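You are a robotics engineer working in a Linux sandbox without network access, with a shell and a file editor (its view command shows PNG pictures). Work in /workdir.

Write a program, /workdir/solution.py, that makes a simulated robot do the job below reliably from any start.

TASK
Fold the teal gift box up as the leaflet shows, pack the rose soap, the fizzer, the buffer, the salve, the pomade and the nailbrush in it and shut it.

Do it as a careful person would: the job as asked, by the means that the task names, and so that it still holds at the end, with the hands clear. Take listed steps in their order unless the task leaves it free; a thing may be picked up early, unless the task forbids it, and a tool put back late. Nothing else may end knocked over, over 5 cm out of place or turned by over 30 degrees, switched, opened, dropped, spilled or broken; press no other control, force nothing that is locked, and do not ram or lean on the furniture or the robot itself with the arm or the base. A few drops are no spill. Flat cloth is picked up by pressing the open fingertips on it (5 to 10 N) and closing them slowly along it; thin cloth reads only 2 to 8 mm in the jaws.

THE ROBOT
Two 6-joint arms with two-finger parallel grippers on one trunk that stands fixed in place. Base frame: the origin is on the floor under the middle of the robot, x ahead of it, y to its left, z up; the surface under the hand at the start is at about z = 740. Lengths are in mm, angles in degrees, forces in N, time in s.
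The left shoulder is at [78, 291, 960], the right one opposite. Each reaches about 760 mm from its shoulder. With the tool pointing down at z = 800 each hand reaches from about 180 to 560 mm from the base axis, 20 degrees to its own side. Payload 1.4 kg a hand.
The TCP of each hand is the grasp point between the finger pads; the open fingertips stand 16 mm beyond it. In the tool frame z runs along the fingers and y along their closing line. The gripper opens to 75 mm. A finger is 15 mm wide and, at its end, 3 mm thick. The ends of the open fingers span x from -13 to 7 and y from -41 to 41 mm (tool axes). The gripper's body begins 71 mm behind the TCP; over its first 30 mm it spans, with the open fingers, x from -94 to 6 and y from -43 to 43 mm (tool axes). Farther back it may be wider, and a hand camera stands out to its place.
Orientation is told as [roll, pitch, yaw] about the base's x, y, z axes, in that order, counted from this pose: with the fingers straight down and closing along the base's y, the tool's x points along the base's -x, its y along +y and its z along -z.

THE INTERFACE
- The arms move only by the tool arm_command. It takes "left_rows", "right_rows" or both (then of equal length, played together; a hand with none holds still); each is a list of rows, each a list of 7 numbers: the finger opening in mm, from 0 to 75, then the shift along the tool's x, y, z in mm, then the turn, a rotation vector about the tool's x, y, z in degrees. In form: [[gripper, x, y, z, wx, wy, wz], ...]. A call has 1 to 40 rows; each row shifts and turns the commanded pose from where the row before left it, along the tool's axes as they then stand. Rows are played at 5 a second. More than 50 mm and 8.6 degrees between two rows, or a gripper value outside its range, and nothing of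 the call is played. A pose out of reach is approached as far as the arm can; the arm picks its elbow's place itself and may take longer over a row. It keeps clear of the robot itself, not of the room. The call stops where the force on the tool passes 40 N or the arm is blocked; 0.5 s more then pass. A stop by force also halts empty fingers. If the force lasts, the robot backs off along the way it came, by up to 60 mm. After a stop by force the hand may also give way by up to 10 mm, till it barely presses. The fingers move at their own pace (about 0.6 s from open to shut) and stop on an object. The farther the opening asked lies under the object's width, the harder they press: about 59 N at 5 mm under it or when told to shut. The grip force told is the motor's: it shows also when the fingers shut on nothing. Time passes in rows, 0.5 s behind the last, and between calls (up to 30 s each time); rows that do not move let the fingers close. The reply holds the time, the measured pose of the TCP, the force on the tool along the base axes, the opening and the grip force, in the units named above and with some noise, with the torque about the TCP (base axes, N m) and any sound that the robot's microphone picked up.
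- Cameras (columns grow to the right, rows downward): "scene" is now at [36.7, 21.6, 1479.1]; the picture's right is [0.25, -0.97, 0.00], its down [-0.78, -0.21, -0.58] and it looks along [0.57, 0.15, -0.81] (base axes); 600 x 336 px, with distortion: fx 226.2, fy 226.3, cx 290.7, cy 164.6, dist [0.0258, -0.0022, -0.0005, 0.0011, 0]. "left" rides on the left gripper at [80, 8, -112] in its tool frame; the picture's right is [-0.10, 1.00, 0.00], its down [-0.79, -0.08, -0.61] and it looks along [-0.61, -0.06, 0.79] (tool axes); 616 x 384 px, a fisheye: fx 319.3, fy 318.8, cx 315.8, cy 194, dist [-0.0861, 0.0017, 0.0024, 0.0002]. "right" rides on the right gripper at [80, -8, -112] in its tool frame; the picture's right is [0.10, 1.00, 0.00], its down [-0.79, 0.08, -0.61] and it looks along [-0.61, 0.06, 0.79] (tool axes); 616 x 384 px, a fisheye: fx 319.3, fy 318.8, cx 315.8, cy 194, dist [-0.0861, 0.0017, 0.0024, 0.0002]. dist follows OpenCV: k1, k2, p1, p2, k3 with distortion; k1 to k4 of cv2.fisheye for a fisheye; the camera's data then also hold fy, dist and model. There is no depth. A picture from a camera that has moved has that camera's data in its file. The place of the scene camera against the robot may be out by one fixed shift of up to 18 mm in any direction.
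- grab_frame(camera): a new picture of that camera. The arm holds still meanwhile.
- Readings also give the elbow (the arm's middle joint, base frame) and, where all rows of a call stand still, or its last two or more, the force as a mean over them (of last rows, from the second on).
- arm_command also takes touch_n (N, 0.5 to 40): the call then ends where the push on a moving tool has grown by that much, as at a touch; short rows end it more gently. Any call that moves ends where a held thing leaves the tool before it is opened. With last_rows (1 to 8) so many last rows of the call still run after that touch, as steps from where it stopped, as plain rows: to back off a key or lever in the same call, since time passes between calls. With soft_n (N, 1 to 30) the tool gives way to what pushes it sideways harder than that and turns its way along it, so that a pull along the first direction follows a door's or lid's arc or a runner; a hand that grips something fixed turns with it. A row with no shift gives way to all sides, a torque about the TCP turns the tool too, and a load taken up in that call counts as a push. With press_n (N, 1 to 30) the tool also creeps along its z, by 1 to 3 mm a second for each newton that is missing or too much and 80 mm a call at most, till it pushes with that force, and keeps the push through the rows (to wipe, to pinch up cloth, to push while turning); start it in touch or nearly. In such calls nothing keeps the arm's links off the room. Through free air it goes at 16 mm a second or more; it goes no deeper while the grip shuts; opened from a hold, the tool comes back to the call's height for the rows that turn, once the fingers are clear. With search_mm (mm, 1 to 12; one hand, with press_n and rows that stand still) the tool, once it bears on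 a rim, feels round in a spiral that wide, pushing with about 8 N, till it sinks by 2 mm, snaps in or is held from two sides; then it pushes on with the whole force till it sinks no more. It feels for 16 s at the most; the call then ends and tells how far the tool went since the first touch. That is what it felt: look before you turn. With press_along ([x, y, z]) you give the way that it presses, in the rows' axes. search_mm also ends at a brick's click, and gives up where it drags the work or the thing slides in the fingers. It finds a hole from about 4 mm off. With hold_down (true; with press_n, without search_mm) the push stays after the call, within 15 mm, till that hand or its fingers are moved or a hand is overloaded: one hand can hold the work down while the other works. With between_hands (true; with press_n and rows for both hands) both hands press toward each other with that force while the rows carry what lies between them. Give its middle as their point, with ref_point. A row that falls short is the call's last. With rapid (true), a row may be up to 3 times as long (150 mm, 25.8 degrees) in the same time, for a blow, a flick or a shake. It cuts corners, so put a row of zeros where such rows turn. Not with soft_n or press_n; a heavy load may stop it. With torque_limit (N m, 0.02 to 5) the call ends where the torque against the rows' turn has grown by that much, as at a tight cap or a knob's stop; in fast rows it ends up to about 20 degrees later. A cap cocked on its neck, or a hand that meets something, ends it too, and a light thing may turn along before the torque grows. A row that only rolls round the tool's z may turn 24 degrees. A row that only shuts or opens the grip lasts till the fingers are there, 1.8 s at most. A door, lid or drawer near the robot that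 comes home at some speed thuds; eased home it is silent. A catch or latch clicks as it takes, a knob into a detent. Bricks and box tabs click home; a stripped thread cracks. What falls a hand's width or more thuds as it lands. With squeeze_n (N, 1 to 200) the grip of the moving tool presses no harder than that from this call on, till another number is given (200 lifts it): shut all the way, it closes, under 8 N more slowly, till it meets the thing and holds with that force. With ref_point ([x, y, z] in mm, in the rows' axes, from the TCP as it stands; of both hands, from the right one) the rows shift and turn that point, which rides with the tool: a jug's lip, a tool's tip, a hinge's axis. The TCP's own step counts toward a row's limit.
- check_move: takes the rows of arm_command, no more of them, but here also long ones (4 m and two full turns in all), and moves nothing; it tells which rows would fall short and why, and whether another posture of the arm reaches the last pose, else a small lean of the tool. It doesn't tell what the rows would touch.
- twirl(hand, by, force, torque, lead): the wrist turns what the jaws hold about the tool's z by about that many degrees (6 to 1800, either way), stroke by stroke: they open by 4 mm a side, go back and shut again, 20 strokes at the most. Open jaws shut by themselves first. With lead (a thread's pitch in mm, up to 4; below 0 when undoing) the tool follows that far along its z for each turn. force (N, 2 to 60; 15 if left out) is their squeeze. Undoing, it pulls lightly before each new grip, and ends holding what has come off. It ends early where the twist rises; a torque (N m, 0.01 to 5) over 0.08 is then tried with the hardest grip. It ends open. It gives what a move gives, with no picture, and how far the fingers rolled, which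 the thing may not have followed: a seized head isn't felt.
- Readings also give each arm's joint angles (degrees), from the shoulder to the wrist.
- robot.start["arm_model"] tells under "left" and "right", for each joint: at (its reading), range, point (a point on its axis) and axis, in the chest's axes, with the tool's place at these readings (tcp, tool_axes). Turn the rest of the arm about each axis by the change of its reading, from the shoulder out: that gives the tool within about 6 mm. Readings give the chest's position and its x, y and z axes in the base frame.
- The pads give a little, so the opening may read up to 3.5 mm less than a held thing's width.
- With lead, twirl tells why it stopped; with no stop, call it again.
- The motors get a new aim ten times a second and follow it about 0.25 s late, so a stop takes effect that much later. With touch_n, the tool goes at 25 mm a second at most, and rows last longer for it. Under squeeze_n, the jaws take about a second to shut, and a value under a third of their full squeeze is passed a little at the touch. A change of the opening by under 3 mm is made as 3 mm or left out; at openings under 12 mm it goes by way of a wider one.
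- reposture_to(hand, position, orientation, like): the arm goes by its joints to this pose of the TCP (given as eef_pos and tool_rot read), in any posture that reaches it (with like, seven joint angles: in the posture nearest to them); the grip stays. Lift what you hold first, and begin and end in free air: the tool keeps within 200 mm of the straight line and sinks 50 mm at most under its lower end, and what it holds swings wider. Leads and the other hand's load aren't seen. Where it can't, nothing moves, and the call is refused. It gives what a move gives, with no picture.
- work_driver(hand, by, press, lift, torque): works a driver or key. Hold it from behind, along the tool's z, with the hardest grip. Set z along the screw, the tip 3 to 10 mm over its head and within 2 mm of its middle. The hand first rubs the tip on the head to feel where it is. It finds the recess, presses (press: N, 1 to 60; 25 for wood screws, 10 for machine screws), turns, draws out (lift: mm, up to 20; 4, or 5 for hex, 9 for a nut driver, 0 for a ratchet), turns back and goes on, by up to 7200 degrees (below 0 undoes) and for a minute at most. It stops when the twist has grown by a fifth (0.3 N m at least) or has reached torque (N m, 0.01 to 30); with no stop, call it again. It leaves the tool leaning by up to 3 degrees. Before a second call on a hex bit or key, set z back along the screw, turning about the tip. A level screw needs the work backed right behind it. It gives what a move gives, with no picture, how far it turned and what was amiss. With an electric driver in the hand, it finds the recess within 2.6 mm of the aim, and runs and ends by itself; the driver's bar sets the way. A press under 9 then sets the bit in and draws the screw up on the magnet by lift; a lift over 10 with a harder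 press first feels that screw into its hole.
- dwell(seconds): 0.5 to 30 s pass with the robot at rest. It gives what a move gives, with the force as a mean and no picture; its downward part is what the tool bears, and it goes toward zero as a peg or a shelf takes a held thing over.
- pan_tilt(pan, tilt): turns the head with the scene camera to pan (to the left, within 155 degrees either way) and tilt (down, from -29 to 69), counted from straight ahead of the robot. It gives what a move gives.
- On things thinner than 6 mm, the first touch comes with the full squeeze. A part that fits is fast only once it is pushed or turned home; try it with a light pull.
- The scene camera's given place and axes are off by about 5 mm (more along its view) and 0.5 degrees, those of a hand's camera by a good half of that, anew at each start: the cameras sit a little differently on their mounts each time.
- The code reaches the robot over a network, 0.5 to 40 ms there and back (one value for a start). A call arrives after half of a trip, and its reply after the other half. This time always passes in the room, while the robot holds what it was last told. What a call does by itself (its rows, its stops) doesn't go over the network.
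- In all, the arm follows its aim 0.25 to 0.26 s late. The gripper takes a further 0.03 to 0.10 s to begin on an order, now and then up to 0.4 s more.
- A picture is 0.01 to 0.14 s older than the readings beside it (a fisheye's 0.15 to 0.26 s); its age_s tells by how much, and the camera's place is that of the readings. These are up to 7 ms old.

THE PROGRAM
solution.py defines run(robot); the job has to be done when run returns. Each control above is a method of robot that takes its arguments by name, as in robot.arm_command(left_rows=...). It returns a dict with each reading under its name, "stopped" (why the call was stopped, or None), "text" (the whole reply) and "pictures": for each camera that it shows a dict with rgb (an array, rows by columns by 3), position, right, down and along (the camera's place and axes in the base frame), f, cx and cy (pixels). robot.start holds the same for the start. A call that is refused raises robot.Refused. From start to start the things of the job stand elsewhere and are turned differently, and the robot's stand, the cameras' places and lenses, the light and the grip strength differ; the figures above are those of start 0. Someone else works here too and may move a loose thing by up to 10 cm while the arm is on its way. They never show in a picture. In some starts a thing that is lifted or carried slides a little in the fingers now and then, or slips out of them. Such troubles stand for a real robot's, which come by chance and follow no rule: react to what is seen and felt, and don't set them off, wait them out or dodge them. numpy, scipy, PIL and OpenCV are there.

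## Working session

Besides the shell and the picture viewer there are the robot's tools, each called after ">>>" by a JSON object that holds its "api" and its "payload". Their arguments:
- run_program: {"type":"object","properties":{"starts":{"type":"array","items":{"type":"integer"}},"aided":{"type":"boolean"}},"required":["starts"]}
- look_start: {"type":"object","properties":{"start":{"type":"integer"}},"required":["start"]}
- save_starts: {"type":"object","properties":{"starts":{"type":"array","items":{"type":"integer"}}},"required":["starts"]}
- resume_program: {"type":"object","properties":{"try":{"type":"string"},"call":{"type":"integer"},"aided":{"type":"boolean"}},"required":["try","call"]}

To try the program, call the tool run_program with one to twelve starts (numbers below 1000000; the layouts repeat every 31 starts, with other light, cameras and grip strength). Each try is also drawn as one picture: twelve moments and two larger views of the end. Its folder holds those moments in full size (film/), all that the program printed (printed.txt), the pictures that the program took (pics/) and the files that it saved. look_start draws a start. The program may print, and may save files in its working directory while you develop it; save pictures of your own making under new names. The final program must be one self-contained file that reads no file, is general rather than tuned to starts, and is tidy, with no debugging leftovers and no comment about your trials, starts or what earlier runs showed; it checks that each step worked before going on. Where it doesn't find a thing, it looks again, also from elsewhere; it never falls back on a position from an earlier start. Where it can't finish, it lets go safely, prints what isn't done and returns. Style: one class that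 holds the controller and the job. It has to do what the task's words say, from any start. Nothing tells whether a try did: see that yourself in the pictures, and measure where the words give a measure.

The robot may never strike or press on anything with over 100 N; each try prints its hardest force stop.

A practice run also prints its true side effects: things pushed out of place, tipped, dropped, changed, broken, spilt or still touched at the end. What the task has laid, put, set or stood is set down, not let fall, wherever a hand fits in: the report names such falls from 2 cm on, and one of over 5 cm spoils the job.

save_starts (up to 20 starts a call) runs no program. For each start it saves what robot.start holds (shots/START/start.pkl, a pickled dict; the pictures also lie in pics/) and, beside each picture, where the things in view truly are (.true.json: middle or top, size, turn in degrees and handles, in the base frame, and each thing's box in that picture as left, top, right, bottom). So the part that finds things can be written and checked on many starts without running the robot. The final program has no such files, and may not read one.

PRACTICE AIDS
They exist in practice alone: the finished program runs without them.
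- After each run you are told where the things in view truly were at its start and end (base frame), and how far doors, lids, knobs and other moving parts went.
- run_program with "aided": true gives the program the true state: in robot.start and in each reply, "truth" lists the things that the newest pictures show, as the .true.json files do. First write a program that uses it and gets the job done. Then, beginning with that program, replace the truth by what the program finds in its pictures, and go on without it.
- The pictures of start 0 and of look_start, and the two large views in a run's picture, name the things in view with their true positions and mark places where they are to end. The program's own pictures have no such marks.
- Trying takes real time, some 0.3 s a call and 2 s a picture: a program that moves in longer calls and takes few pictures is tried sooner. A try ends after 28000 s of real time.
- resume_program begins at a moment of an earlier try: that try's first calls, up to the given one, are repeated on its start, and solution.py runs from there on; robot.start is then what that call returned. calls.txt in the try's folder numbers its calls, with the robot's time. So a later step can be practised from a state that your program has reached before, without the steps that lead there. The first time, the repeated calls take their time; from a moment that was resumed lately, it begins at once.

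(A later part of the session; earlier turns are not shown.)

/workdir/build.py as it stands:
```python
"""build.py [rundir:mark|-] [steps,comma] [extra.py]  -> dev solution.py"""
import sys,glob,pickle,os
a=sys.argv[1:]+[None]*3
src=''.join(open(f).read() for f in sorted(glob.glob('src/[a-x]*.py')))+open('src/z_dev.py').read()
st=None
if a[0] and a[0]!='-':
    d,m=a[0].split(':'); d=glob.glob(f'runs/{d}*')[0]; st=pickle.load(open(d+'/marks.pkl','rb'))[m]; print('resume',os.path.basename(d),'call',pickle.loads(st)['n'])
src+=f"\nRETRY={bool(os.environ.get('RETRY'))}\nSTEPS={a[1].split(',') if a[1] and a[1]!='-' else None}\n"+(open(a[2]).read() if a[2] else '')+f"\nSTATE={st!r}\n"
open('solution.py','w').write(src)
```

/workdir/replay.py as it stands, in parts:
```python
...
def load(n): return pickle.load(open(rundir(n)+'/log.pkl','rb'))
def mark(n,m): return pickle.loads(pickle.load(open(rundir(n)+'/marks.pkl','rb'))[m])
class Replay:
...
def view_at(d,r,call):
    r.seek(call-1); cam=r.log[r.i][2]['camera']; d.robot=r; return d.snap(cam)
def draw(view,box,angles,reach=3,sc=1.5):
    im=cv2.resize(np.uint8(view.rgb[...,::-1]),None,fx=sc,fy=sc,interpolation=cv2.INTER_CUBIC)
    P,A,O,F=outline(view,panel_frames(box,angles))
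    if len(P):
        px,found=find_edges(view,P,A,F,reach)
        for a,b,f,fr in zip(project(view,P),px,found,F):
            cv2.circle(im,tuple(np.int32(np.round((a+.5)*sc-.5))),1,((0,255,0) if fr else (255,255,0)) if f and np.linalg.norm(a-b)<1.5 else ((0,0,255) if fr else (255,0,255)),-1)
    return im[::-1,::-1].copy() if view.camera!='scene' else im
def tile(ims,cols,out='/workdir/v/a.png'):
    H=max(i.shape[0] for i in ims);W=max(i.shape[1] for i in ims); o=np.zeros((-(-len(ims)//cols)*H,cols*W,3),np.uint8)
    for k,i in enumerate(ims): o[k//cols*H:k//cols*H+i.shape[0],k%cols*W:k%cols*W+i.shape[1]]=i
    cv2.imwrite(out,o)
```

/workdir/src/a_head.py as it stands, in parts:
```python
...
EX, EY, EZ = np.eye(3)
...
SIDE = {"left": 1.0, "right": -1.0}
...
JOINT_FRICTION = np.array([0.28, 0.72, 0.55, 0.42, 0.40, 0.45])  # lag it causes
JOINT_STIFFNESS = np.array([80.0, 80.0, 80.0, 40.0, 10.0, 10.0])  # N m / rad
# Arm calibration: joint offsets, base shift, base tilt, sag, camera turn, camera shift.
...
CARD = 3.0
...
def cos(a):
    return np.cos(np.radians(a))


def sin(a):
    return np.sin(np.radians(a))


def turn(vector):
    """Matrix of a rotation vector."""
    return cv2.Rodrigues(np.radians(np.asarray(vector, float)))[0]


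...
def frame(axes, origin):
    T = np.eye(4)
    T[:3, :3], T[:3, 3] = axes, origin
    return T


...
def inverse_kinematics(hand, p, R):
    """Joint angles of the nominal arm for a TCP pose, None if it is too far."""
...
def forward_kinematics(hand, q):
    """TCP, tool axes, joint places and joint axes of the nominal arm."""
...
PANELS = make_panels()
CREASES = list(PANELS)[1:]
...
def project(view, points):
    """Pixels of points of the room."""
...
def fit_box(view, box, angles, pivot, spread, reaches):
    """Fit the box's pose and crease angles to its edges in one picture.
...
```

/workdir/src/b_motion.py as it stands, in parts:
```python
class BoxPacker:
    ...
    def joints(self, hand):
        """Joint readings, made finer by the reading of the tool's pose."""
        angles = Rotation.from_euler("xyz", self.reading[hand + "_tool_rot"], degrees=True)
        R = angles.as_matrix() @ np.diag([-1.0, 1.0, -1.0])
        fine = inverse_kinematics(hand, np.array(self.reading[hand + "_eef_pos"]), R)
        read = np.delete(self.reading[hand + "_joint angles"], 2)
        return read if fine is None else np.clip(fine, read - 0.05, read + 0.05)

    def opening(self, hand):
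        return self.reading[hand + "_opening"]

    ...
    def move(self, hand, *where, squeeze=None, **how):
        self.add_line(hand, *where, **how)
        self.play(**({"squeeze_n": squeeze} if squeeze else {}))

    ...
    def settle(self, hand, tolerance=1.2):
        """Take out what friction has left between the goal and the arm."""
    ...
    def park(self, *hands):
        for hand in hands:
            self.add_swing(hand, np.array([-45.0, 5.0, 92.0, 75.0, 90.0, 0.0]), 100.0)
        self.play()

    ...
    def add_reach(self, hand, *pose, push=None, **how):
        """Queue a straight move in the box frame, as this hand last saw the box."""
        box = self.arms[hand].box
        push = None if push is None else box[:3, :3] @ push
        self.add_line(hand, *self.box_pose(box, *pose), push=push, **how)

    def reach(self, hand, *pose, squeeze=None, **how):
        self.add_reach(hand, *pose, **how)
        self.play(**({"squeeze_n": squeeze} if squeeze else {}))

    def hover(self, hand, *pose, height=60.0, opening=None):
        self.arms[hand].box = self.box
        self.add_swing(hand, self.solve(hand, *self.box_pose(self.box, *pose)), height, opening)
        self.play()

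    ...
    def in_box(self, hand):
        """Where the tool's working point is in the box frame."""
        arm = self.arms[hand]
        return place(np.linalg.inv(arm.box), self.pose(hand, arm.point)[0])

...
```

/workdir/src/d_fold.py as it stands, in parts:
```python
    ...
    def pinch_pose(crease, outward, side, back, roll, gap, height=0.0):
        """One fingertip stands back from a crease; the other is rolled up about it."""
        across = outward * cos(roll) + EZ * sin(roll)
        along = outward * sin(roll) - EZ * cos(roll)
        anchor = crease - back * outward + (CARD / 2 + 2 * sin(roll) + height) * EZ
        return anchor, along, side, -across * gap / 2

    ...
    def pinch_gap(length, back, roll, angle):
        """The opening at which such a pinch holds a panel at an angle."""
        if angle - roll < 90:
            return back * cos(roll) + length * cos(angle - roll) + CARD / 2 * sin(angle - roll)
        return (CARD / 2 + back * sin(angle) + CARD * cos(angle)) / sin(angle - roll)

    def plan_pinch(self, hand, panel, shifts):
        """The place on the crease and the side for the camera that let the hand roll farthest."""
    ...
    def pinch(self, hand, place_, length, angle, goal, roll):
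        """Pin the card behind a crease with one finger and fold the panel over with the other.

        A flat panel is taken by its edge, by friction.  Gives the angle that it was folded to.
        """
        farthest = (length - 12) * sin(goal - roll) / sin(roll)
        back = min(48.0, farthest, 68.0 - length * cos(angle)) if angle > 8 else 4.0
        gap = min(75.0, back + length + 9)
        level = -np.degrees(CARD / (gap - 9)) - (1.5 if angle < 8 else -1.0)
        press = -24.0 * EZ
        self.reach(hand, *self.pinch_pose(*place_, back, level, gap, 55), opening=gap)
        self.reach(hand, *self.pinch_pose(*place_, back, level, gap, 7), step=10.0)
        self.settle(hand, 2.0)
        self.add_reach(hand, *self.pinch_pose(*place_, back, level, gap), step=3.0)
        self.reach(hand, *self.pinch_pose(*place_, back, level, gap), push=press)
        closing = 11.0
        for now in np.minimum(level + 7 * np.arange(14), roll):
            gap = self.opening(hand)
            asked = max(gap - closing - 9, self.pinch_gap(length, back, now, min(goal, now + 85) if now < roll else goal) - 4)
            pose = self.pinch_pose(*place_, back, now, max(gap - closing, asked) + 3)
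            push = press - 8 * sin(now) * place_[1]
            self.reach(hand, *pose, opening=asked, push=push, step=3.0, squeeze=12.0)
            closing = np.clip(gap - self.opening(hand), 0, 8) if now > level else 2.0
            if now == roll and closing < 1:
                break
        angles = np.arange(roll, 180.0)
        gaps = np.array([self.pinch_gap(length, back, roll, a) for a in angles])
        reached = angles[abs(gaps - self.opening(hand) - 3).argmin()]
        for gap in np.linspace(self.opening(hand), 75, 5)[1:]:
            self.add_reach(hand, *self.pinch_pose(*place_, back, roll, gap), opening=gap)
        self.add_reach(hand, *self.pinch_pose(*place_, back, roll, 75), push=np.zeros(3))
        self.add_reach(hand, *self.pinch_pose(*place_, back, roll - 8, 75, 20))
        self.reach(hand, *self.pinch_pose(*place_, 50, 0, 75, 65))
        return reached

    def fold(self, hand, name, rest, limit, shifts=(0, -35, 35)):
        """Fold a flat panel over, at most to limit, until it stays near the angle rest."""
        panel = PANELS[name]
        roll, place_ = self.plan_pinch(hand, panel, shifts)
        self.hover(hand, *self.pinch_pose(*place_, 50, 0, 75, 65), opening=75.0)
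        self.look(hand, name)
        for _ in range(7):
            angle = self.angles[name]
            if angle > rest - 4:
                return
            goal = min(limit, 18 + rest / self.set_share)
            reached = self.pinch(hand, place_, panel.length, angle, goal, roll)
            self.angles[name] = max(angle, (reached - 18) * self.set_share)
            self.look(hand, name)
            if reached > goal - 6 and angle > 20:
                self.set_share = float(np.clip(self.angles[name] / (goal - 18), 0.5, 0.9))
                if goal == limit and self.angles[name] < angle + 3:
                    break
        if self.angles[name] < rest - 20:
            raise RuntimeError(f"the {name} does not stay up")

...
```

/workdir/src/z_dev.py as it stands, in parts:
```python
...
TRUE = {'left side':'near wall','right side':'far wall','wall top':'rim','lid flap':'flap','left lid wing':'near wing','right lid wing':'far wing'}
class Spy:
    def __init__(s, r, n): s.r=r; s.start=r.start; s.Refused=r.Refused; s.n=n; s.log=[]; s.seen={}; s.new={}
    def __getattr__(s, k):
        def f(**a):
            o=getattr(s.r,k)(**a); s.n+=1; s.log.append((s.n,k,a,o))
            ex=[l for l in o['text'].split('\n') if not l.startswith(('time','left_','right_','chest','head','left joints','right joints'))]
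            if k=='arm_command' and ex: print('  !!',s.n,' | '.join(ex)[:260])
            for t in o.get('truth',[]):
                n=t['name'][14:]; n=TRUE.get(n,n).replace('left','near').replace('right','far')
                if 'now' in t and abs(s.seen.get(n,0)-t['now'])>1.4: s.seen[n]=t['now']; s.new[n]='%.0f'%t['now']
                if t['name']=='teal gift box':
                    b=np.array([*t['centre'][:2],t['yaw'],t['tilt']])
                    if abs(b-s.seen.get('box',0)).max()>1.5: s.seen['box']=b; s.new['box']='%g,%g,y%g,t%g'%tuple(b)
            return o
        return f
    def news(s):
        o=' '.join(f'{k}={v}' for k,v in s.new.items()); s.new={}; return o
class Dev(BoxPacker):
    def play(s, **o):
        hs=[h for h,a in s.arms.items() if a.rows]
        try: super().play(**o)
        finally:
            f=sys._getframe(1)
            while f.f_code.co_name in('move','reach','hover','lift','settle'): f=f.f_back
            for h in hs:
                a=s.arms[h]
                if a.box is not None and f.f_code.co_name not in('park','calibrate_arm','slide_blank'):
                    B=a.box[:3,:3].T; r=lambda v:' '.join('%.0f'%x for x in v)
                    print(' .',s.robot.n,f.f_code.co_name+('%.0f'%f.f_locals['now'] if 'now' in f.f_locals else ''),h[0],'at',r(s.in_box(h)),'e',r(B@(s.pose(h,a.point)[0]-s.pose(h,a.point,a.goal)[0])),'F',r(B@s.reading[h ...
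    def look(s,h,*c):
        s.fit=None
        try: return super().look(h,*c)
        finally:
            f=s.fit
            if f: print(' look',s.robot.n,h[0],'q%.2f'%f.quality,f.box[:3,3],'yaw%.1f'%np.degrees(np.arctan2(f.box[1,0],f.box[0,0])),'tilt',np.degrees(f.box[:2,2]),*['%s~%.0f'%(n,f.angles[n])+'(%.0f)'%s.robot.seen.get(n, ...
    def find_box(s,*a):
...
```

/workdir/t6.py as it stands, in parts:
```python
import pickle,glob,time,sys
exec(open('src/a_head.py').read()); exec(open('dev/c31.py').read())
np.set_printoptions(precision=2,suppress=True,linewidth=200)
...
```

View /workdir/v/a.png

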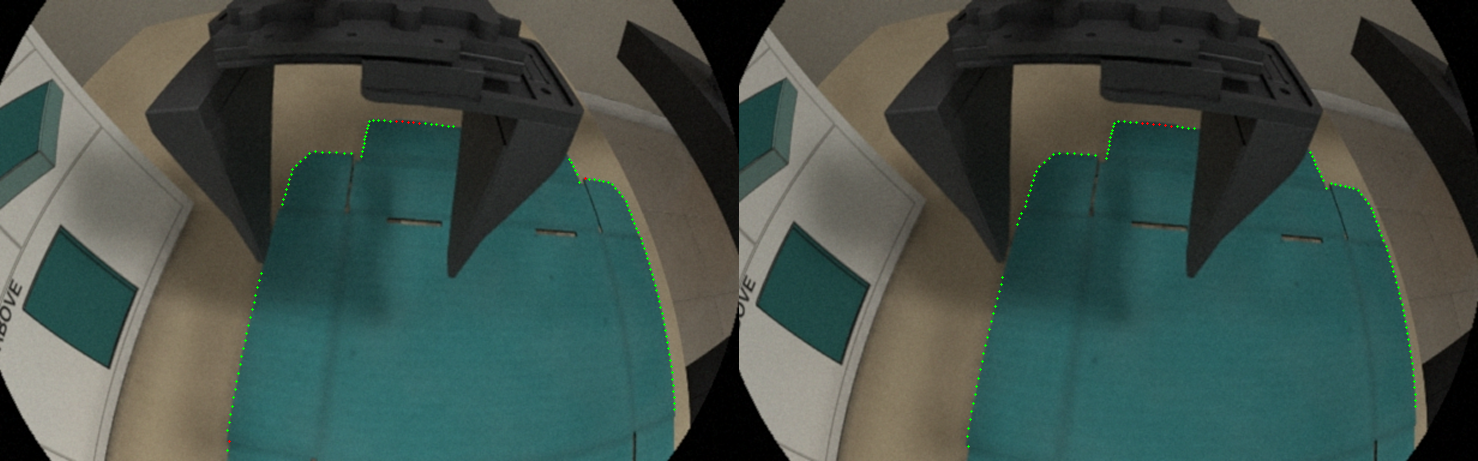

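```bash
cd /workdir && cat > /tmp/t.py <<'E'
exec(open('/workdir/replay.py').read())
np.set_printoptions(precision=2)
st,log=load('023'); r=Replay('023'); d=Dev(Spy(r,0)); d.__dict__.update(mark('023','fold_side_walls'))
p,R=d.arms['right'].command
for n,k,a,o in log:
    if k=='arm_command':
        for row in a['right_rows']: p=p+R@row[1:4]; R=R@turn(row[4:])
    d.reading=o if 'time' in o and 'right_eef_pos' in o else d.reading
    if 122<=n<=132 and k=='arm_command':
        q=d.joints('right'); print(n,q,inverse_kinematics('right',p,R)-q,o['right_force'],o['right_moment'])
E
python3 /tmp/t.py
```

```text
122 [ 19.98  49.71  69.95  63.5   89.96 109.21] [ 0.41  0.65 -0.44 -0.37  0.55  0.34] [-2.6, -2.3, -0.1] [0.0, 0.07, 0.03]
125 [ 17.58  70.25  34.05  83.65  88.45 106.53] [-0.02  1.   -1.29  0.62 -0.22 -0.18] [-11.8, -2.4, -0.5] [0.0, -0.07, 0.01]
126 [ 17.57  72.36  40.25  75.15  88.31 106.6 ] [ 0.22  1.1   0.15 -0.47 -0.08 -0.02] [0.0, -0.3, 4.4] [-0.03, -0.16, -0.09]
127 [ 17.76  73.04  38.66  76.38  88.45 106.61] [ 0.35  0.79  0.8  -1.7   0.46  0.56] [-1.3, -0.9, 2.8] [0.03, -0.14, -0.02]
128 [ 17.77  72.73  39.35  75.89  88.47 106.62] [ 0.47 -0.5   1.3  -2.49  0.62  0.8 ] [0.9, -1.4, 1.8] [-0.05, -0.14, -0.03]
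129 [ 17.75  72.5   39.85  75.4   88.37 106.89] [ 0.62 -0.27  1.3  -2.79  0.88  0.76] [2.6, -0.6, 3.0] [-0.03, -0.19, 0.0]
130 [ 18.1   71.85  42.35  73.75  90.09 107.15] [ 0.28  9.91  2.61 -3.79  6.68  1.4 ] [-1.7, -2.6, 26.8] [0.27, -0.95, -0.11]
131 [ 18.14  70.74  44.56  71.24  90.46 107.49] [ 0.29  7.67  3.57 -2.96  6.29  1.35] [3.0, -0.9, 22.9] [0.1, 0.39, 0.15]
132 [ 18.47  61.11  63.85  55.4   91.46 108.07] [ 0.97  7.17  4.18 -0.1   6.17  0.77] [1.7, -0.2, 23.3] [0.17, 0.34, 0.05]
```

```bash
cd /workdir && cat > /tmp/t.py <<'E'
exec(open('/workdir/replay.py').read())
np.set_printoptions(precision=2)
for run,mk in (('022','bring_blank'),('023','fold_side_walls')):
  st,log=load(run); r=Replay(run); d=Dev(Spy(r,0)); d.__dict__.update(mark(run,mk))
  p,R=d.arms['right'].command
  for n,k,a,o in log:
    if k=='arm_command':
        for row in a.get('right_rows',[]): p=p+R@row[1:4]; R=R@turn(row[4:])
    d.reading=o if 'time' in o and 'right_eef_pos' in o else d.reading
    if (122<=n<=131 or n in(137,141,160,176)) and k=='arm_command':
        q=d.joints('right'); P,RR,pl,ax=forward_kinematics('right',q)
        tau=-(np.cross(ax,P-pl)@o['right_force']/1000+ax@o['right_moment'])
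        print(n,'%.0f'%q[2],inverse_kinematics('right',p,R)-q,np.degrees(tau/JOINT_STIFFNESS),(p-P).round(1),np.round(o['right_eef_pos'],1))
E
python3 /tmp/t.py
```

```text
122 70 [ 0.51  0.73 -0.7  -0.23  0.74  0.75] [ 0.2  -0.49 -1.22 -1.98 -1.16  1.45] [ 2.3  2.7 -3.3] [ 482.2 -102.3  820.8]
125 50 [-0.1   1.18 -1.68  0.85 -0.09 -0.34] [-0.19 -0.89 -1.66 -2.87 -0.9   1.85] [ 1.3 -0.1 -2.5] [ 511.8 -103.4  809. ]
126 53 [ 0.19  0.51  0.6  -0.43 -0.09 -0.15] [-0.06  0.15 -0.21 -0.7   0.44  0.35] [-3.9  0.7 -6.6] [ 513.3 -103.3  758.7]
127 54 [ 0.33 -0.64  0.24 -0.12  0.56  0.48] [-0.13  0.71  0.84  1.16  0.71 -0.73] [1.1 1.5 3.8] [ 512.8 -102.2  758.1]
128 54 [ 0.32 -0.73 -0.64  0.37  0.47  0.46] [ 0.2  -0.48 -0.52 -0.6  -0.89  0.78] [3.8 2.7 8.3] [ 512.3 -102.2  758.5]
129 53 [ 0.37 -0.8  -0.79  0.46  0.02  0.46] [ 0.32 -0.2   0.32  1.   -1.27 -0.86] [3.8 4.5 9.9] [ 512.7 -101.3  759.1]
130 53 [ 0.19  7.59  3.41 -1.98  6.08  0.93] [0.38 8.3  4.36 0.33 5.46 0.11] [-36.4 -29.7 -76.7] [ 514.2 -101.9  754.4]
131 55 [ 0.34  6.05  3.98 -1.88  6.15  0.8 ] [ 0.21  6.76  3.74  0.4   5.89 -0.28] [-33.7 -27.8 -66.6] [ 512.1 -102.3  754.7]
137 70 [-0.13  0.8  -0.83  0.25 -0.07 -0.15] [-0.64 -0.7  -1.67 -2.59  0.76  1.6 ] [ 1.6 -0.3 -2.6] [ 481.  -102.5  819.5]
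141 52 [ 0.04  0.39  0.99 -0.73 -0.02  0.14] [ 0.27  0.53  0.16 -0.3  -0.37 -0.06] [-3.5 -0.8 -7.4] [ 515.4 -103.7  759.9]
160 132 [ 1.19  4.15  3.   15.55 -2.4  -2.12] [ 1.2   4.3   3.45  4.14 -4.66 -2.27] [-89.5 -30.7 -82.5] [ 481.1 -105.7  740.1]
176 65 [ 0.03  0.45 -0.14 -0.42  0.13  0.47] [-0.53 -0.81 -1.87 -3.05  0.3   2.39] [ 1.6  0.3 -3.1] [ 498.  -108.9  810.4]
122 70 [ 0.41  0.65 -0.44 -0.37  0.55  0.34] [ 0.31 -0.4  -0.78 -1.21 -1.15  0.84] [ 1.6  2.3 -3.6] [ 482.9 -101.9  821.1]
125 34 [-0.02  1.   -1.29  0.62 -0.22 -0.18] [-0.86 -1.42 -2.1  -3.98  0.5   2.99] [-0.1  0.5 -2.7] [ 522.9 -104.5  808.5]
126 40 [ 0.22  1.1   0.15 -0.47 -0.08 -0.02] [ 0.16  1.61  0.81  0.05  0.53 -0.39] [-3.4  1.2 -9.9] [ 523.5 -103.9  762.9]
127 39 [ 0.35  0.79  0.8  -1.7   0.46  0.56] [ 0.13  0.85  0.26 -0.4   0.18  0.33] [ -0.    1.7 -10.9] [ 523.  -102.6  763.9]
128 39 [ 0.47 -0.5   1.3  -2.49  0.62  0.8 ] [ 0.61  0.77  0.46  0.26 -1.52 -0.38] [ 5.   4.  -2.4] [ 523.2 -102.6  763.8]
129 40 [ 0.62 -0.27  1.3  -2.79  0.88  0.76] [ 0.57  1.48  1.07  0.95 -0.9  -0.58] [ 5.1  4.5 -4.6] [ 523.4 -102.5  763.3]
130 42 [ 0.28  9.91  2.61 -3.79  6.68  1.4 ] [ 0.7   9.54  4.58 -0.2   4.29  0.66] [-34.2 -29.8 -95.1] [ 521.1 -105.3  756.5]
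131 45 [ 0.29  7.67  3.57 -2.96  6.29  1.35] [ 0.61  8.04  4.11 -0.07  4.79  0.87] [-32.6 -28.  -80.3] [ 524.5 -105.1  756.3]
137 122 [ 1.31  6.23  3.58 15.24 -4.22 -3.22] [ 1.21  5.96  3.26  3.86 -4.73 -3.12] [-115.2  -31.3  -86.2] [ 493.5 -104.3  740.4]
141 70 [-0.17  0.78 -0.66  0.07 -0.32 -0.31] [-0.03 -0.64 -1.47 -2.27 -0.82  1.23] [ 1.3  0.1 -3. ] [ 482.  -102.9  819.6]
160 72 [-0.12  1.32 -1.82  0.98 -0.06 -0.28] [-0.3  -0.6  -1.49 -2.32  0.07  1.36] [ 2.6  0.2 -2.5] [ 479.  -102.2  819.2]
176 73 [-0.25  0.89 -0.99  0.37 -0.04 -0.35] [-0.12 -0.93 -1.61 -2.18 -0.77  1.47] [ 2.2 -1.1 -2.6] [474.8 -99.4 820.5]
```

```bash
cd /workdir && cat > /tmp/t.py <<'E'
exec(open('/workdir/replay.py').read())
np.set_printoptions(precision=2)
D=[]
for run,mk in (('022','bring_blank'),('023','fold_side_walls')):
  st,log=load(run); r=Replay(run); d=Dev(Spy(r,0)); d.__dict__.update(mark(run,mk))
  for h in SIDE:
   p,R=d.arms[h].command
   for n,k,a,o in log:
    if k=='arm_command' and h+'_rows' in a:
        for row in a[h+'_rows']: p=p+R@row[1:4]; R=R@turn(row[4:])
        d.reading=o
        q=d.joints(h); P,RR,pl,ax=forward_kinematics(h,q)
        D.append((run,n,np.radians(inverse_kinematics(h,p,R)-q),np.cross(ax,P-pl)/1000,ax,np.array(o[h+'_force']),np.array(o[h+'_moment']),q))
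A=np.vstack([-np.linalg.pinv(J)*dq for _,_,dq,J,ax,F,M,q in D]); b=np.concatenate([x[5] for x in D])
k,res,*_=np.linalg.lstsq(A,b,rcond=None); print(k,np.std(A@k-b))
for j in range(6):
    x=np.array([dq[j] for _,_,dq,*_ in D]); y=np.array([-(J@F+ax@M)[j] for _,_,dq,J,ax,F,M,q in D]); m=abs(x)>np.radians(2.5)
    if m.any(): print(j,m.sum(),(x[m]@y[m])/(x[m]@x[m]))
for run,n,dq,J,ax,F,M,q in D:
    if run=='023' and 130<=n<=140 or run=='022' and 166<=n<=171: print(n,q.round(),np.degrees(dq),-(J@F+ax@M),F,M)
E
python3 /tmp/t.py
```

```text
[ 61.73  79.85  89.94  -0.52   7.76 191.81] 1.9211468446789504
1 83 80.18733536570238
2 70 78.8839678378117
3 53 10.785895460731318
4 56 9.369206479306342
5 15 9.840299423430599
166 [ 18.  62.  63.  59.  90. 109.] [ 0.1   6.38  2.89 -1.77  5.11  0.61] [-0.38  7.94  3.14 -1.18  1.09  0.19] [-2.6 -0.3 19.3] [0.04 0.57 0.01]
167 [ 19.  61.  64.  58.  90. 109.] [ 0.34  4.96  2.97 -1.47  5.14  0.93] [ 0.15  7.41  4.21  0.3   0.73 -0.04] [ 2.8  0.8 15.5] [-0.02  0.4   0.04]
168 [ 21.  49.  88.  35.  95. 110.] [0.56 5.02 3.32 0.91 4.23 0.34] [ 0.94  8.09  4.26  0.36  0.42 -0.12] [ 0.2 -2.1 18.8] [0.07 0.56 0.03]
169 [ 23.  42. 107.  10. 101. 111.] [ 0.74  4.78  2.62  5.21  1.69 -0.35] [ 0.35  7.2   3.98  1.22  0.14 -0.29] [-1.  -1.2 16.8] [ 0.04  0.28 -0.02]
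170 [ 26.  40. 122. -16. 107. 111.] [ 0.87  3.72  2.47  8.66 -0.31 -1.54] [ 0.61  4.7   3.11  1.64 -0.34 -0.3 ] [ 1.1 -0.9 10.1] [-0.02 -0.04 -0.01]
171 [ 29.  45. 133. -43. 114. 109.] [ 0.72  3.66  2.08 11.66 -2.01 -2.25] [ 0.97  3.97  2.83  1.89 -0.59 -0.35] [ 2.6 -1.1  7.8] [ 0.   -0.22 -0.01]
130 [ 18.  72.  42.  74.  90. 107.] [ 0.28  9.91  2.61 -3.79  6.68  1.4 ] [ 0.98 13.32  6.4  -0.14  0.75  0.12] [-1.7 -2.6 26.8] [ 0.27 -0.95 -0.11]
131 [ 18.  71.  45.  71.  90. 107.] [ 0.29  7.67  3.57 -2.96  6.29  1.35] [ 0.85 11.22  5.74 -0.05  0.84  0.15] [ 3.  -0.9 22.9] [0.1  0.39 0.15]
132 [ 18.  61.  64.  55.  91. 108.] [ 0.97  7.17  4.18 -0.1   6.17  0.77] [ 0.37 11.19  6.01  0.39  1.02 -0.02] [ 1.7 -0.2 23.3] [0.17 0.34 0.05]
133 [ 20.  53.  81.  40.  94. 109.] [1.01 7.41 4.15 2.14 4.41 0.02] [ 1.13 10.3   5.39  0.57  0.4  -0.05] [ 0.  -2.7 22.6] [0.1  0.15 0.08]
134 [ 21.  47.  95.  25.  97. 109.] [ 1.07  7.6   4.04  4.77  1.89 -0.57] [ 1.21 10.58  5.44  1.12 -0.07 -0.23] [-1.7 -3.4 24. ] [-0.06 -0.18 -0.05]
135 [ 23.  44. 106.  10. 101. 110.] [ 1.11  7.41  4.22  8.12 -0.82 -1.13] [ 1.45 10.39  4.84  1.44 -0.39 -0.22] [-3.7 -5.1 24.8] [-0.01 -0.21  0.06]
136 [ 24.  42. 115.  -5. 104. 110.] [ 1.16  7.11  3.44 12.23 -2.77 -2.14] [ 1.64  9.86  4.52  2.1  -0.7  -0.43] [-3.8 -5.4 23.8] [ 0.   -0.24 -0.03]
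137 [ 26.  43. 122. -20. 108. 109.] [ 1.31  6.23  3.58 15.24 -4.22 -3.22] [ 1.7   8.32  4.55  2.7  -0.83 -0.54] [-0.3 -4.  18.8] [ 0.03 -0.2  -0.02]
138 [ 27.  46. 127. -36. 110. 108.] [ 1.7   6.12  3.98 18.26 -4.78 -3.73] [ 2.47  8.19  5.07  3.33 -1.17 -0.55] [ 3.2 -4.5 17.3] [-0.04 -0.18  0.1 ]
139 [ 28.  49. 131. -47. 112. 106.] [ 1.66  5.65  4.21 18.3  -4.5  -3.61] [ 1.9   6.76  5.07  3.21 -0.88 -0.58] [ 5.9 -1.8 12.4] [ 0.02 -0.22  0.04]
140 [ 28.  49. 131. -48. 112. 106.] [ 1.68  5.59  3.98 19.39 -4.64 -3.1 ] [ 2.12  7.63  5.42  3.56 -1.08 -0.57] [ 5.9 -2.3 14.6] [-0.1  -0.23  0.03]
```

```bash
cd /workdir && python3 - <<'E'
s=open('src/a_head.py').read()
s=s.replace("[80.0, 80.0, 80.0, 40.0, 10.0, 10.0]","[80.0, 80.0, 80.0, 10.0, 10.0, 10.0]")
open('src/a_head.py','w').write(s)
s=open('src/d_fold.py').read()
a=s.index("        farthest = (length - 12)"); b=s.index("        angles = np.arange(roll, 180.0)")
s=s[:a]+'''        farthest = (length - 12) * sin(goal - roll) / sin(roll)
        back = min(48.0, farthest, 68.0 - length * cos(angle)) if angle > 8 else 4.0
        width = self.pinch_gap(length, back, 0, angle)
        gap = min(75.0, width + 9)
        level = -np.degrees((CARD + 0.7 if angle < 8 else CARD - 1) / width)
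        press = -24.0 * EZ
        self.reach(hand, *self.pinch_pose(*place_, back, level, gap, 50), opening=gap)
        self.reach(hand, *self.pinch_pose(*place_, back, level, gap, 7), step=10.0)
        self.settle(hand, 2.0)
        self.add_reach(hand, *self.pinch_pose(*place_, back, level, gap), step=3.0)
        self.reach(hand, *self.pinch_pose(*place_, back, level, gap), push=press)
        self.reach(hand, *self.pinch_pose(*place_, back, level, width), opening=width - 14, step=1.0, squeeze=12.0)
        closing = 0.0
        for now in np.minimum([1, 5, 10, 16, 24, 32, 40, 48, 56, 56, 56, 56, 56], roll):
            gap = self.opening(hand)
            asked = max(gap - closing - 9, self.pinch_gap(length, back, now, min(goal, now + 85) if now < roll else goal) - 4)
            pose = self.pinch_pose(*place_, back, now, max(gap - closing, asked) + 3)
            push = press - 8 * sin(now) * place_[1]
            self.reach(hand, *pose, opening=asked, push=push, step=3.0, squeeze=12.0)
            closing = np.clip(gap - self.opening(hand), 0, 8)
            if now == roll and closing < 1 or gap - self.opening(hand) > 7 and now + angle < 30:
                break
'''+s[b:]
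s=s.replace("for _ in range(7):","for _ in range(5):")
open('src/d_fold.py','w').write(s)
E
python3 build.py 022:fold_side_walls fold_side_walls,fold_wings
```

```text
resume 022_start31 call 121
```

>>> {"api": "resume_program", "payload": {"try": "022_start31", "call": 121, "aided": true}}

```text
start 31: the program ran to its end; ended at 343 s after 51 calls; force stops 0; side effects: gift right side is still touched; picture: runs/024_start31/film.png
truly, at the start (base frame, mm): teal gift box middle [359.0, 27.0, 741.0], turned -3.0 degrees; rose soap middle [613.0, -288.0, 750.0], turned -164.0 degrees; teal gift box inside top [359.0, 28.0, 743.0], turned -3.0 degrees; fizzer middle [375.0, -283.0, 750.0], turned 110.0 degrees; buffer middle [538.0, 491.0, 750.0], turned -153.0 degrees; salve middle [450.0, -396.0, 749.0], turned -7.0 degrees; pomade middle [365.0, 473.0, 749.0], turned -169.0 degrees; nailbrush middle [549.0, 362.0, 750.0], turned -120.0 degrees; teal gift box lid flap middle [375.0, 330.0, 741.0], turned to 0.0 degrees (shut 90.0, open 0.0); teal gift box left lid wing middle [260.0, 243.0, 741.0], turned to 0.0 degrees (shut 90.0, open 0.0); teal gift box lid middle [370.0, 234.0, 741.0], turned to 0.0 degrees (shut 90.0, open 0.0); teal gift box inner wall middle [351.0, -135.0, 741.0], turned to -0.0 degrees (shut 90.0, open 0.0); teal gift box wall top middle [352.0, -107.0, 741.0], turned to -0.0 degrees (shut 90.0, open 0.0); teal gift box left back ear middle [244.0, 139.0, 741.0], turned to 0.0 degrees (shut 90.0, open 0.0); teal gift box right lid wing middle [481.0, 231.0, 741.0], turned to 0.0 degrees (shut 90.0, open 0.0); teal gift box front wall middle [354.0, -79.0, 741.0], turned to -0.0 degrees (shut 90.0, open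 0.0)
truly, at the end (base frame, mm): teal gift box middle [393.0, -96.0, 741.0], turned -3.0 degrees; rose soap middle [613.0, -288.0, 750.0], turned -164.0 degrees; teal gift box inside top [393.0, -94.0, 743.0], turned -3.0 degrees; fizzer middle [378.0, -337.0, 750.0], turned 90.0 degrees; buffer middle [538.0, 491.0, 750.0], turned -153.0 degrees; salve middle [450.0, -396.0, 749.0], turned -7.0 degrees; pomade middle [365.0, 473.0, 749.0], turned -169.0 degrees; nailbrush middle [549.0, 362.0, 750.0], turned -120.0 degrees; teal gift box right side middle [513.0, -102.0, 750.0], turned to 19.2 degrees (shut 90.0, open 0.0); teal gift box right front ear middle [507.0, -209.0, 750.0], turned to 0.1 degrees (shut 90.0, open 0.0); teal gift box right back ear middle [518.0, 3.0, 750.0], turned to 0.5 degrees (shut 90.0, open 0.0); teal gift box front wall middle [388.0, -202.0, 742.0], turned to 0.0 degrees (shut 90.0, open 0.0); teal gift box back wall middle [398.0, 10.0, 742.0], turned to -0.0 degrees (shut 90.0, open 0.0); teal gift box wall top middle [386.0, -230.0, 742.0], turned to 0.0 degrees (shut 90.0, open 0.0); teal gift box inner wall middle [385.0, -257.0, 742.0], turned to 0.0 degrees (shut 90.0, open 0.0); teal gift box right lid wing middle [514.0, 108.0, 742.0], turned to 0.1 degrees (shut 90.0, open 0.0)
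truly, parts that move: teal gift box lid flap turns from 90 (shut) to 0 (open) degrees: 0 at the start, 0 to 0.1 on the way, 0.1 at the end; teal gift box left lid wing turns from 90 (shut) to 0 (open) degrees: 0 at the start, 0 to 0 on the way, 0 at the end; teal gift box lid turns from 90 (shut) to 0 (open) degrees: 0 at the start, 0 to 0 on the way, 0 at the end; teal gift box inner wall turns from 90 (shut) to 0 (open) degrees: -0 at the start, -0 to -0 on the way, 0 at the end; teal gift box wall top turns from 90 (shut) to 0 (open) degrees: -0 at the start, -0 to -0 on the way, 0 at the end; teal gift box left back ear turns from 90 (shut) to 0 (open) degrees: 0 at the start, 0 to 0 on the way, 0 at the end; teal gift box right lid wing turns from 90 (shut) to 0 (open) degrees: 0 at the start, 0 to 0.1 on the way, 0.1 at the end; teal gift box front wall turns from 90 (shut) to 0 (open) degrees: -0 at the start, -0 to -0 on the way, 0 at the end
141 pinch r at 91 -1 10 e -2 -1 0 F 5 2 4 g62/62 f0 
 . 142 pinch r at 91 -3 5 e -2 -3 2 F -10 -4 29 g61/62 f0 
 . 143 pinch r at 96 -4 4 e 3 -4 1 F 3 1 23 g43/39 f14 
 . 144 pinch1 r at 98 -4 3 e 6 -4 -0 F 2 -2 24 g42/34 f13 far wall=5
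 . 145 pinch5 r at 96 -5 2 e 4 -5 -1 F 3 -1 23 g42/33 f13 far wall=9
 . 146 pinch10 r at 93 -5 2 e 1 -5 -1 F 4 0 22 g42/33 f13 far wall=14
 . 147 pinch16 r at 89 -6 -0 e -4 -6 -4 F 4 1 22 g33/33 f0 far wall=-0
 . 148 pinch16 r at 44 -1 67 e -2 -1 -1 F -8 -2 1 g75/75 f0 
 look 150 r q0.97 [ 400.8 -105.1  739.3] yaw-2.4 tilt [-0.  -0.1] far wall~-0(-0) 
 . 151 pinch r at 89 -1 51 e -3 -1 -2 F -12 -4 -1 g63/62 f0 
 . 152 pinch r at 92 -1 10 e -1 -1 0 F -1 -0 2 g63/62 f0 
 . 153 pinch r at 92 -3 5 e -1 -3 2 F -11 -4 27 g62/62 f0 
 . 154 pinch r at 95 -2 4 e 3 -2 1 F -1 -2 22 g43/39 f9 box=400,-97,y-2,t0
 . 155 pinch1 r at 98 -3 3 e 6 -3 -0 F 2 -2 23 g43/34 f9 far wall=5
 . 156 pinch5 r at 95 -3 2 e 3 -3 -1 F 3 -1 23 g43/34 f9 far wall=9
 . 157 pinch10 r at 90 -5 1 e -2 -5 -3 F 1 -1 21 g36/34 f0 far wall=-0
 . 158 pinch10 r at 44 -1 68 e -2 -1 0 F -6 -2 -0 g75/75 f0 box=398,-96,y-2,t0
 look 160 r q0.95 [ 399.7 -103.8  739.2] yaw-2.7 tilt [ 0.  -0.2] far wall~0(-0) 
 . 161 pinch r at 88 -2 53 e -4 -2 1 F -10 -2 -0 g64/62 f0 
 . 162 pinch r at 91 -0 10 e -1 -0 0 F -1 -1 2 g64/62 f0 
 . 163 pinch r at 92 -3 5 e -1 -3 2 F -5 -2 27 g63/62 f0 
 . 164 pinch r at 94 -2 3 e 2 -2 1 F 3 -1 24 g45/39 f12 
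 . 165 pinch1 r at 96 -3 2 e 4 -3 -1 F 2 -2 23 g45/36 f12 far wall=5
 . 166 pinch5 r at 94 -4 2 e 1 -4 -2 F 4 -1 24 g45/36 f12 far wall=9
 . 167 pinch10 r at 92 -4 2 e -1 -4 -1 F 4 -2 23 g45/36 f12 far wall=14
 . 168 pinch16 r at 90 -5 1 e -3 -5 -2 F 5 -2 24 g45/36 f11 far wall=20
 . 169 pinch24 r at 88 -5 1 e -4 -5 -3 F 5 -1 22 g45/36 f11 far wall=27
 . 170 pinch32 r at 86 -5 -1 e -6 -5 -5 F 8 0 21 g45/36 f11 far wall=35
 . 171 pinch40 r at 84 -5 -5 e -9 -5 -9 F 10 -0 19 g45/36 f11 far wall=43
  !! 172 stops so far: 1 | stopped in row 3 (right hand): the arm was blocked (hand on something outside); the commanded pose is now the measured one
 . 172 pinch48 r at 108 -4 23 e 0 0 0 F -4 -3 7 g43/36 f0 box=393,-96,y-3,t0 far wall=19
FAILED 172 RuntimeError('stopped in row 3 (right hand): the arm was blocked (hand on something outside); the commanded pose is now the measured one') [('fold_side_walls', 920), ('fold', 904), ('pinch', 879), ('reach', 571), ('play', 956), ('play', 506)]
last {'box': array([393., -96.,  -3.,   0.]), 'far wall': 19}
```

```bash
cd /workdir && cat > /tmp/x.py <<'E'
QUIET=True
def exp(s):
    for hand,name,trials in (('right','near wall',[(4,12,.7,24),(10,12,.7,24),(10,8,.7,24),(10,18,.7,28),(10,12,0,24),(10,12,1.8,24),(17,12,.7,24),(10,8,.7,14)]),('left','far wing',[(4,12,.7,24),(10,12,.7,24),(10,8,.7,14),(20,10,.7,20)]),('left','flap',[(4,12,.7,24),(10,12,.7,24),(10,8,.7,14),(20,10,.7,20)])):
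        panel=PANELS[name]; length=panel.length
        roll,pl=s.plan_pinch(hand,panel,(0,)); print(name,roll)
        s.hover(hand,*s.pinch_pose(*pl,50,0,75,65),opening=75.)
        for back,sq,ex,pr in trials:
            s.look(hand)
            width=back+length; gap=min(75,width+9); level=-np.degrees((CARD+ex)/width); press=-pr*EZ
            s.reach(hand,*s.pinch_pose(*pl,back,level,gap,7),opening=gap,step=10.); s.settle(hand,2.)
            s.add_reach(hand,*s.pinch_pose(*pl,back,level,gap),step=3.)
            s.reach(hand,*s.pinch_pose(*pl,back,level,gap),push=press)
            o=[]
            def note(): p=s.in_box(hand)-pl[0]; o.append('[%.0f,%.1f g%.1f f%.0f a%.0f]'%(p@pl[1],p[2]-1.5,s.opening(hand)-width,s.reading[hand+'_finger_force'],s.robot.seen.get(name,0)))
            note()
            s.reach(hand,*s.pinch_pose(*pl,back,level,width),opening=width-14,step=1.,squeeze=float(sq)); note()
            for a in (6,12,18):
                now=level+a*length/width
                s.reach(hand,*s.pinch_pose(*pl,back,now,s.opening(hand)+3),opening=s.opening(hand)-9); note()
            s.reach(hand,*s.pinch_pose(*pl,back,0,width),push=0*EZ)
            s.move(hand,opening=gap)
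            s.reach(hand,*s.pinch_pose(*pl,50,0,75,65),opening=75.)
            print(back,sq,ex,pr,*o,'%.0f'%s.robot.seen.get(name,0))
        s.park(hand)
E
python3 - <<'E'
s=open('/workdir/src/z_dev.py').read()
s=s.replace("if a.box is not None and f.f_code","if not QUIET and a.box is not None and f.f_code").replace("if f: print(' look'","if f and (not QUIET or QUIET==1.5): print(' look'").replace("class Spy:","QUIET=False\nclass Spy:")
open('/workdir/src/z_dev.py','w').write(s)
E
python3 build.py 022:fold_side_walls exp /tmp/x.py
```

```text
resume 022_start31 call 121
```

>>> {"api": "resume_program", "payload": {"try": "022_start31", "call": 121, "aided": true}}

```text
start 31: the program ran to its end; ended at 555 s after 211 calls; force stops 0; side effects: none; picture: runs/025_start31/film.png
truly, at the start (base frame, mm): teal gift box middle [359.0, 27.0, 741.0], turned -3.0 degrees; rose soap middle [613.0, -288.0, 750.0], turned -164.0 degrees; teal gift box inside top [359.0, 28.0, 743.0], turned -3.0 degrees; fizzer middle [375.0, -283.0, 750.0], turned 110.0 degrees; buffer middle [538.0, 491.0, 750.0], turned -153.0 degrees; salve middle [450.0, -396.0, 749.0], turned -7.0 degrees; pomade middle [365.0, 473.0, 749.0], turned -169.0 degrees; nailbrush middle [549.0, 362.0, 750.0], turned -120.0 degrees; teal gift box lid flap middle [375.0, 330.0, 741.0], turned to 0.0 degrees (shut 90.0, open 0.0); teal gift box left lid wing middle [260.0, 243.0, 741.0], turned to 0.0 degrees (shut 90.0, open 0.0); teal gift box lid middle [370.0, 234.0, 741.0], turned to 0.0 degrees (shut 90.0, open 0.0); teal gift box inner wall middle [351.0, -135.0, 741.0], turned to -0.0 degrees (shut 90.0, open 0.0); teal gift box wall top middle [352.0, -107.0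, 741.0], turned to -0.0 degrees (shut 90.0, open 0.0); teal gift box left back ear middle [244.0, 139.0, 741.0], turned to 0.0 degrees (shut 90.0, open 0.0); teal gift box right lid wing middle [481.0, 231.0, 741.0], turned to 0.0 degrees (shut 90.0, open 0.0); teal gift box front wall middle [354.0, -79.0, 741.0], turned to -0.0 degrees (shut 90.0, open 0.0)
truly, at the end (base frame, mm): teal gift box middle [423.0, -97.0, 742.0], turned 1.0 degrees; rose soap middle [613.0, -288.0, 750.0], turned -164.0 degrees; teal gift box inside top [422.0, -95.0, 743.0], turned 1.0 degrees; fizzer middle [378.0, -337.0, 750.0], turned 90.0 degrees; buffer middle [538.0, 491.0, 750.0], turned -153.0 degrees; salve middle [450.0, -396.0, 749.0], turned -7.0 degrees; pomade middle [365.0, 473.0, 749.0], turned -169.0 degrees; nailbrush middle [549.0, 362.0, 750.0], turned -120.0 degrees; teal gift box inner wall middle [427.0, -258.0, 741.0], turned to 0.0 degrees (shut 90.0, open 0.0); teal gift box left front ear middle [304.0, -208.0, 744.0], turned to 0.0 degrees (shut 90.0, open 0.0); teal gift box wall top middle [426.0, -231.0, 741.0], turned to 0.0 degrees (shut 90.0, open 0.0); teal gift box lid flap middle [415.0, 207.0, 743.0], turned to 3.8 degrees (shut 90.0, open 0.0); teal gift box front wall middle [425.0, -203.0, 742.0], turned to -0.0 degrees (shut 90.0, open 0.0)
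truly, parts that move: teal gift box lid flap turns from 90 (shut) to 0 (open) degrees: 0 at the start, 0 to 17.1 on the way, 3.8 at the end; teal gift box left lid wing turns from 90 (shut) to 0 (open) degrees: 0 at the start, 0 to 0.1 on the way, 0.1 at the end; teal gift box lid turns from 90 (shut) to 0 (open) degrees: 0 at the start, 0 to 0 on the way, -0 at the end; teal gift box inner wall turns from 90 (shut) to 0 (open) degrees: -0 at the start, -0 to -0 on the way, 0 at the end; teal gift box wall top turns from 90 (shut) to 0 (open) degrees: -0 at the start, -0 to -0 on the way, 0 at the end; teal gift box left back ear turns from 90 (shut) to 0 (open) degrees: 0 at the start, 0 to 0 on the way, 0 at the end; teal gift box right lid wing turns from 90 (shut) to 0 (open) degrees: 0 at the start, 0 to 17.8 on the way, 2 at the end; teal gift box front wall turns from 90 (shut) to 0 (open) degrees: -0 at the start, -0 to -0 on the way, -0 at the end
== exp from call 121 t=260
near wall 30
4 12 0.7 24 [1,0.1 g8.5 f0 a0] [0,0.7 g-2.4 f16 a0] [-1,0.4 g-2.7 f15 a5] [-1,0.9 g-2.9 f14 a11] [-1,0.8 g-3.2 f13 a16] 1
10 12 0.7 24 [-8,0.5 g9.3 f0 a1] [-6,0.4 g-0.6 f16 a1] [-8,0.4 g-0.6 f14 a5] [-8,0.8 g-0.9 f13 a12] [-8,0.6 g-1.4 f11 a17] 0
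10 8 0.7 24 [-6,-0.2 g9.3 f0 a0] [-6,0.4 g-1.4 f6 a0] [-7,0.2 g-1.4 f5 a7] [-8,0.3 g-1.9 f7 a12] [-8,0.4 g-2.2 f5 a18] 4
10 18 0.7 28 [-2,-4.0 g9.0 f0 a4] [-4,-2.6 g-3.2 f15 a4] [-4,-1.4 g-3.2 f17 a10] [-5,-0.5 g-3.5 f16 a14] [-6,-0.3 g-3.7 f15 a18] 4
10 12 0 24 [-5,-1.2 g9.5 f0 a4] [-7,-0.6 g-0.9 f16 a4] [-8,-0.5 g-1.1 f15 a10] [-8,-0.5 g-1.4 f13 a14] [-9,-0.7 g-1.6 f12 a18] 5
10 12 1.8 24 [-3,-0.5 g8.0 f0 a5] [-3,-0.6 g-7.6 f8 a5] [-1,-0.6 g-7.6 f8 a9] [-1,-0.8 g-9.4 f14 a14] [-1,-0.6 g-9.7 f12 a19] 5
17 12 0.7 24 [-14,-1.5 g8.0 f0 a5] [-14,-0.9 g0.5 f10 a5] [-16,-1.0 g0.2 f9 a9] [-16,-0.7 g-1.9 f14 a16] [-15,-1.0 g-2.1 f13 a20] 5
10 8 0.7 14 [-8,0.1 g9.5 f0 a5] [-5,-0.5 g-5.0 f10 a5] [-4,-0.5 g-5.3 f9 a10] [-4,-0.4 g-5.3 f9 a12] [-5,-0.7 g-5.5 f7 a18] 5
far wing 50
4 12 0.7 24 [-2,-1.5 g8.0 f0 a0] [1,-1.4 g-9.1 f16 a0] [1,-2.3 g-9.1 f16 a6] [-1,-2.8 g-9.1 f16 a11] [-3,-3.1 g-9.1 f16 a15] 0
10 12 0.7 24 [-3,-2.5 g8.0 f0 a0] [-4,-2.1 g-6.8 f17 a0] [-5,-2.6 g-7.1 f16 a6] [-7,-3.4 g-7.3 f14 a11] [-9,-3.6 g-7.6 f12 a17] 1
10 8 0.7 14 [-9,-0.5 g8.5 f0 a1] [-5,-1.1 g-7.3 f12 a1] [-4,-0.9 g-7.6 f11 a6] [-4,-1.1 g-7.8 f10 a12] [-5,-0.7 g-8.1 f8 a17] 3
20 10 0.7 20 [-16,-2.0 g7.4 f0 a3] [-15,-1.5 g-7.4 f12 a3] [-14,-1.4 g-7.4 f12 a8] [-15,-1.4 g-7.7 f10 a12] [-15,-1.5 g-8.0 f9 a18] 1
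flap 35
4 12 0.7 24 [-1,-1.5 g8.6 f0 a0] [0,-1.6 g0.0 f16 a0] [-2,-1.3 g-0.3 f15 a4] [-3,-1.2 g-0.5 f13 a10] [-3,-1.5 g-0.8 f12 a16] 0
10 12 0.7 24 [-7,-1.5 g8.8 f0 a0] [-5,-1.4 g0.5 f14 a0] [-8,-1.6 g0.5 f13 a4] [-9,-1.4 g0.0 f11 a10] [-9,-1.3 g-0.3 f10 a17] 1
10 8 0.7 14 [-8,-0.7 g8.8 f0 a1] [-6,-1.0 g0.2 f7 a1] [-8,-1.2 g0.2 f7 a5] [-8,-0.9 g-0.3 f5 a11] [-8,-0.8 g-2.9 f8 a16] 4
20 10 0.7 20 [-17,-1.4 g9.7 f0 a4] [-16,-1.4 g0.1 f10 a4] [-18,-1.5 g-0.4 f10 a7] [-18,-1.1 g-0.7 f8 a11] [-18,-1.2 g-0.9 f6 a17] 4
== end 332
last {'box': array([423., -97.,   1.,   0.]), 'near wall': 5, 'far wing': 1, 'flap': 4}
```

```bash
cd /workdir && cat > /tmp/t.py <<'E'
exec(open('/workdir/replay.py').read())
r=Replay('025'); d=Dev(Spy(r,0)); d.__dict__.update(mark('025','exp'))
ims=[]
for h,k in (('right',0),('left',-1)):
    c=[l[0] for l in r.log if l[1]=='grab_frame' and l[2]['camera']==h][k]
    v=view_at(d,r,c); g=d.opening(h)
    for s in (-1,1):
        P=np.array([d.pose(h,np.array([x,s*(g/2+y),16.]))[0] for x,y in ((6,0),(6,3),(-5,3),(-5,0))]); px=project(v,P)
        c0=np.int32(px.mean(0))-25; im=np.uint8(np.clip(v.rgb[c0[1]:c0[1]+50,c0[0]:c0[0]+50,::-1]*1.8,0,255)); im=cv2.resize(im,None,fx=6,fy=6,interpolation=cv2.INTER_CUBIC)
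        for p in px: cv2.circle(im,tuple(np.int32((p-c0+.5)*6)),2,(0,0,255),-1)
        ims.append(im[::-1,::-1])
    print(np.linalg.norm(P[0]-v.eye)/319)
f=fit_box(v,frame(turn(EZ),[423,-104,740]),d.angles,d.pose('left')[0],np.r_[8, 8, 2.5, .4, .4, 3, [0.1] * len(CREASES)],(25,12,6,3,3))
tile(ims,2); a=cv2.imread('v/a.png'); tile([a,draw(v,f.box,f.angles,sc=1.5)],2); cv2.imwrite('v/a.png',np.hstack([a,cv2.imread('v/a.png')[:,924:]]))
E
python3 /tmp/t.py
```

```text
0.4992095026591467
0.456537061607302
```

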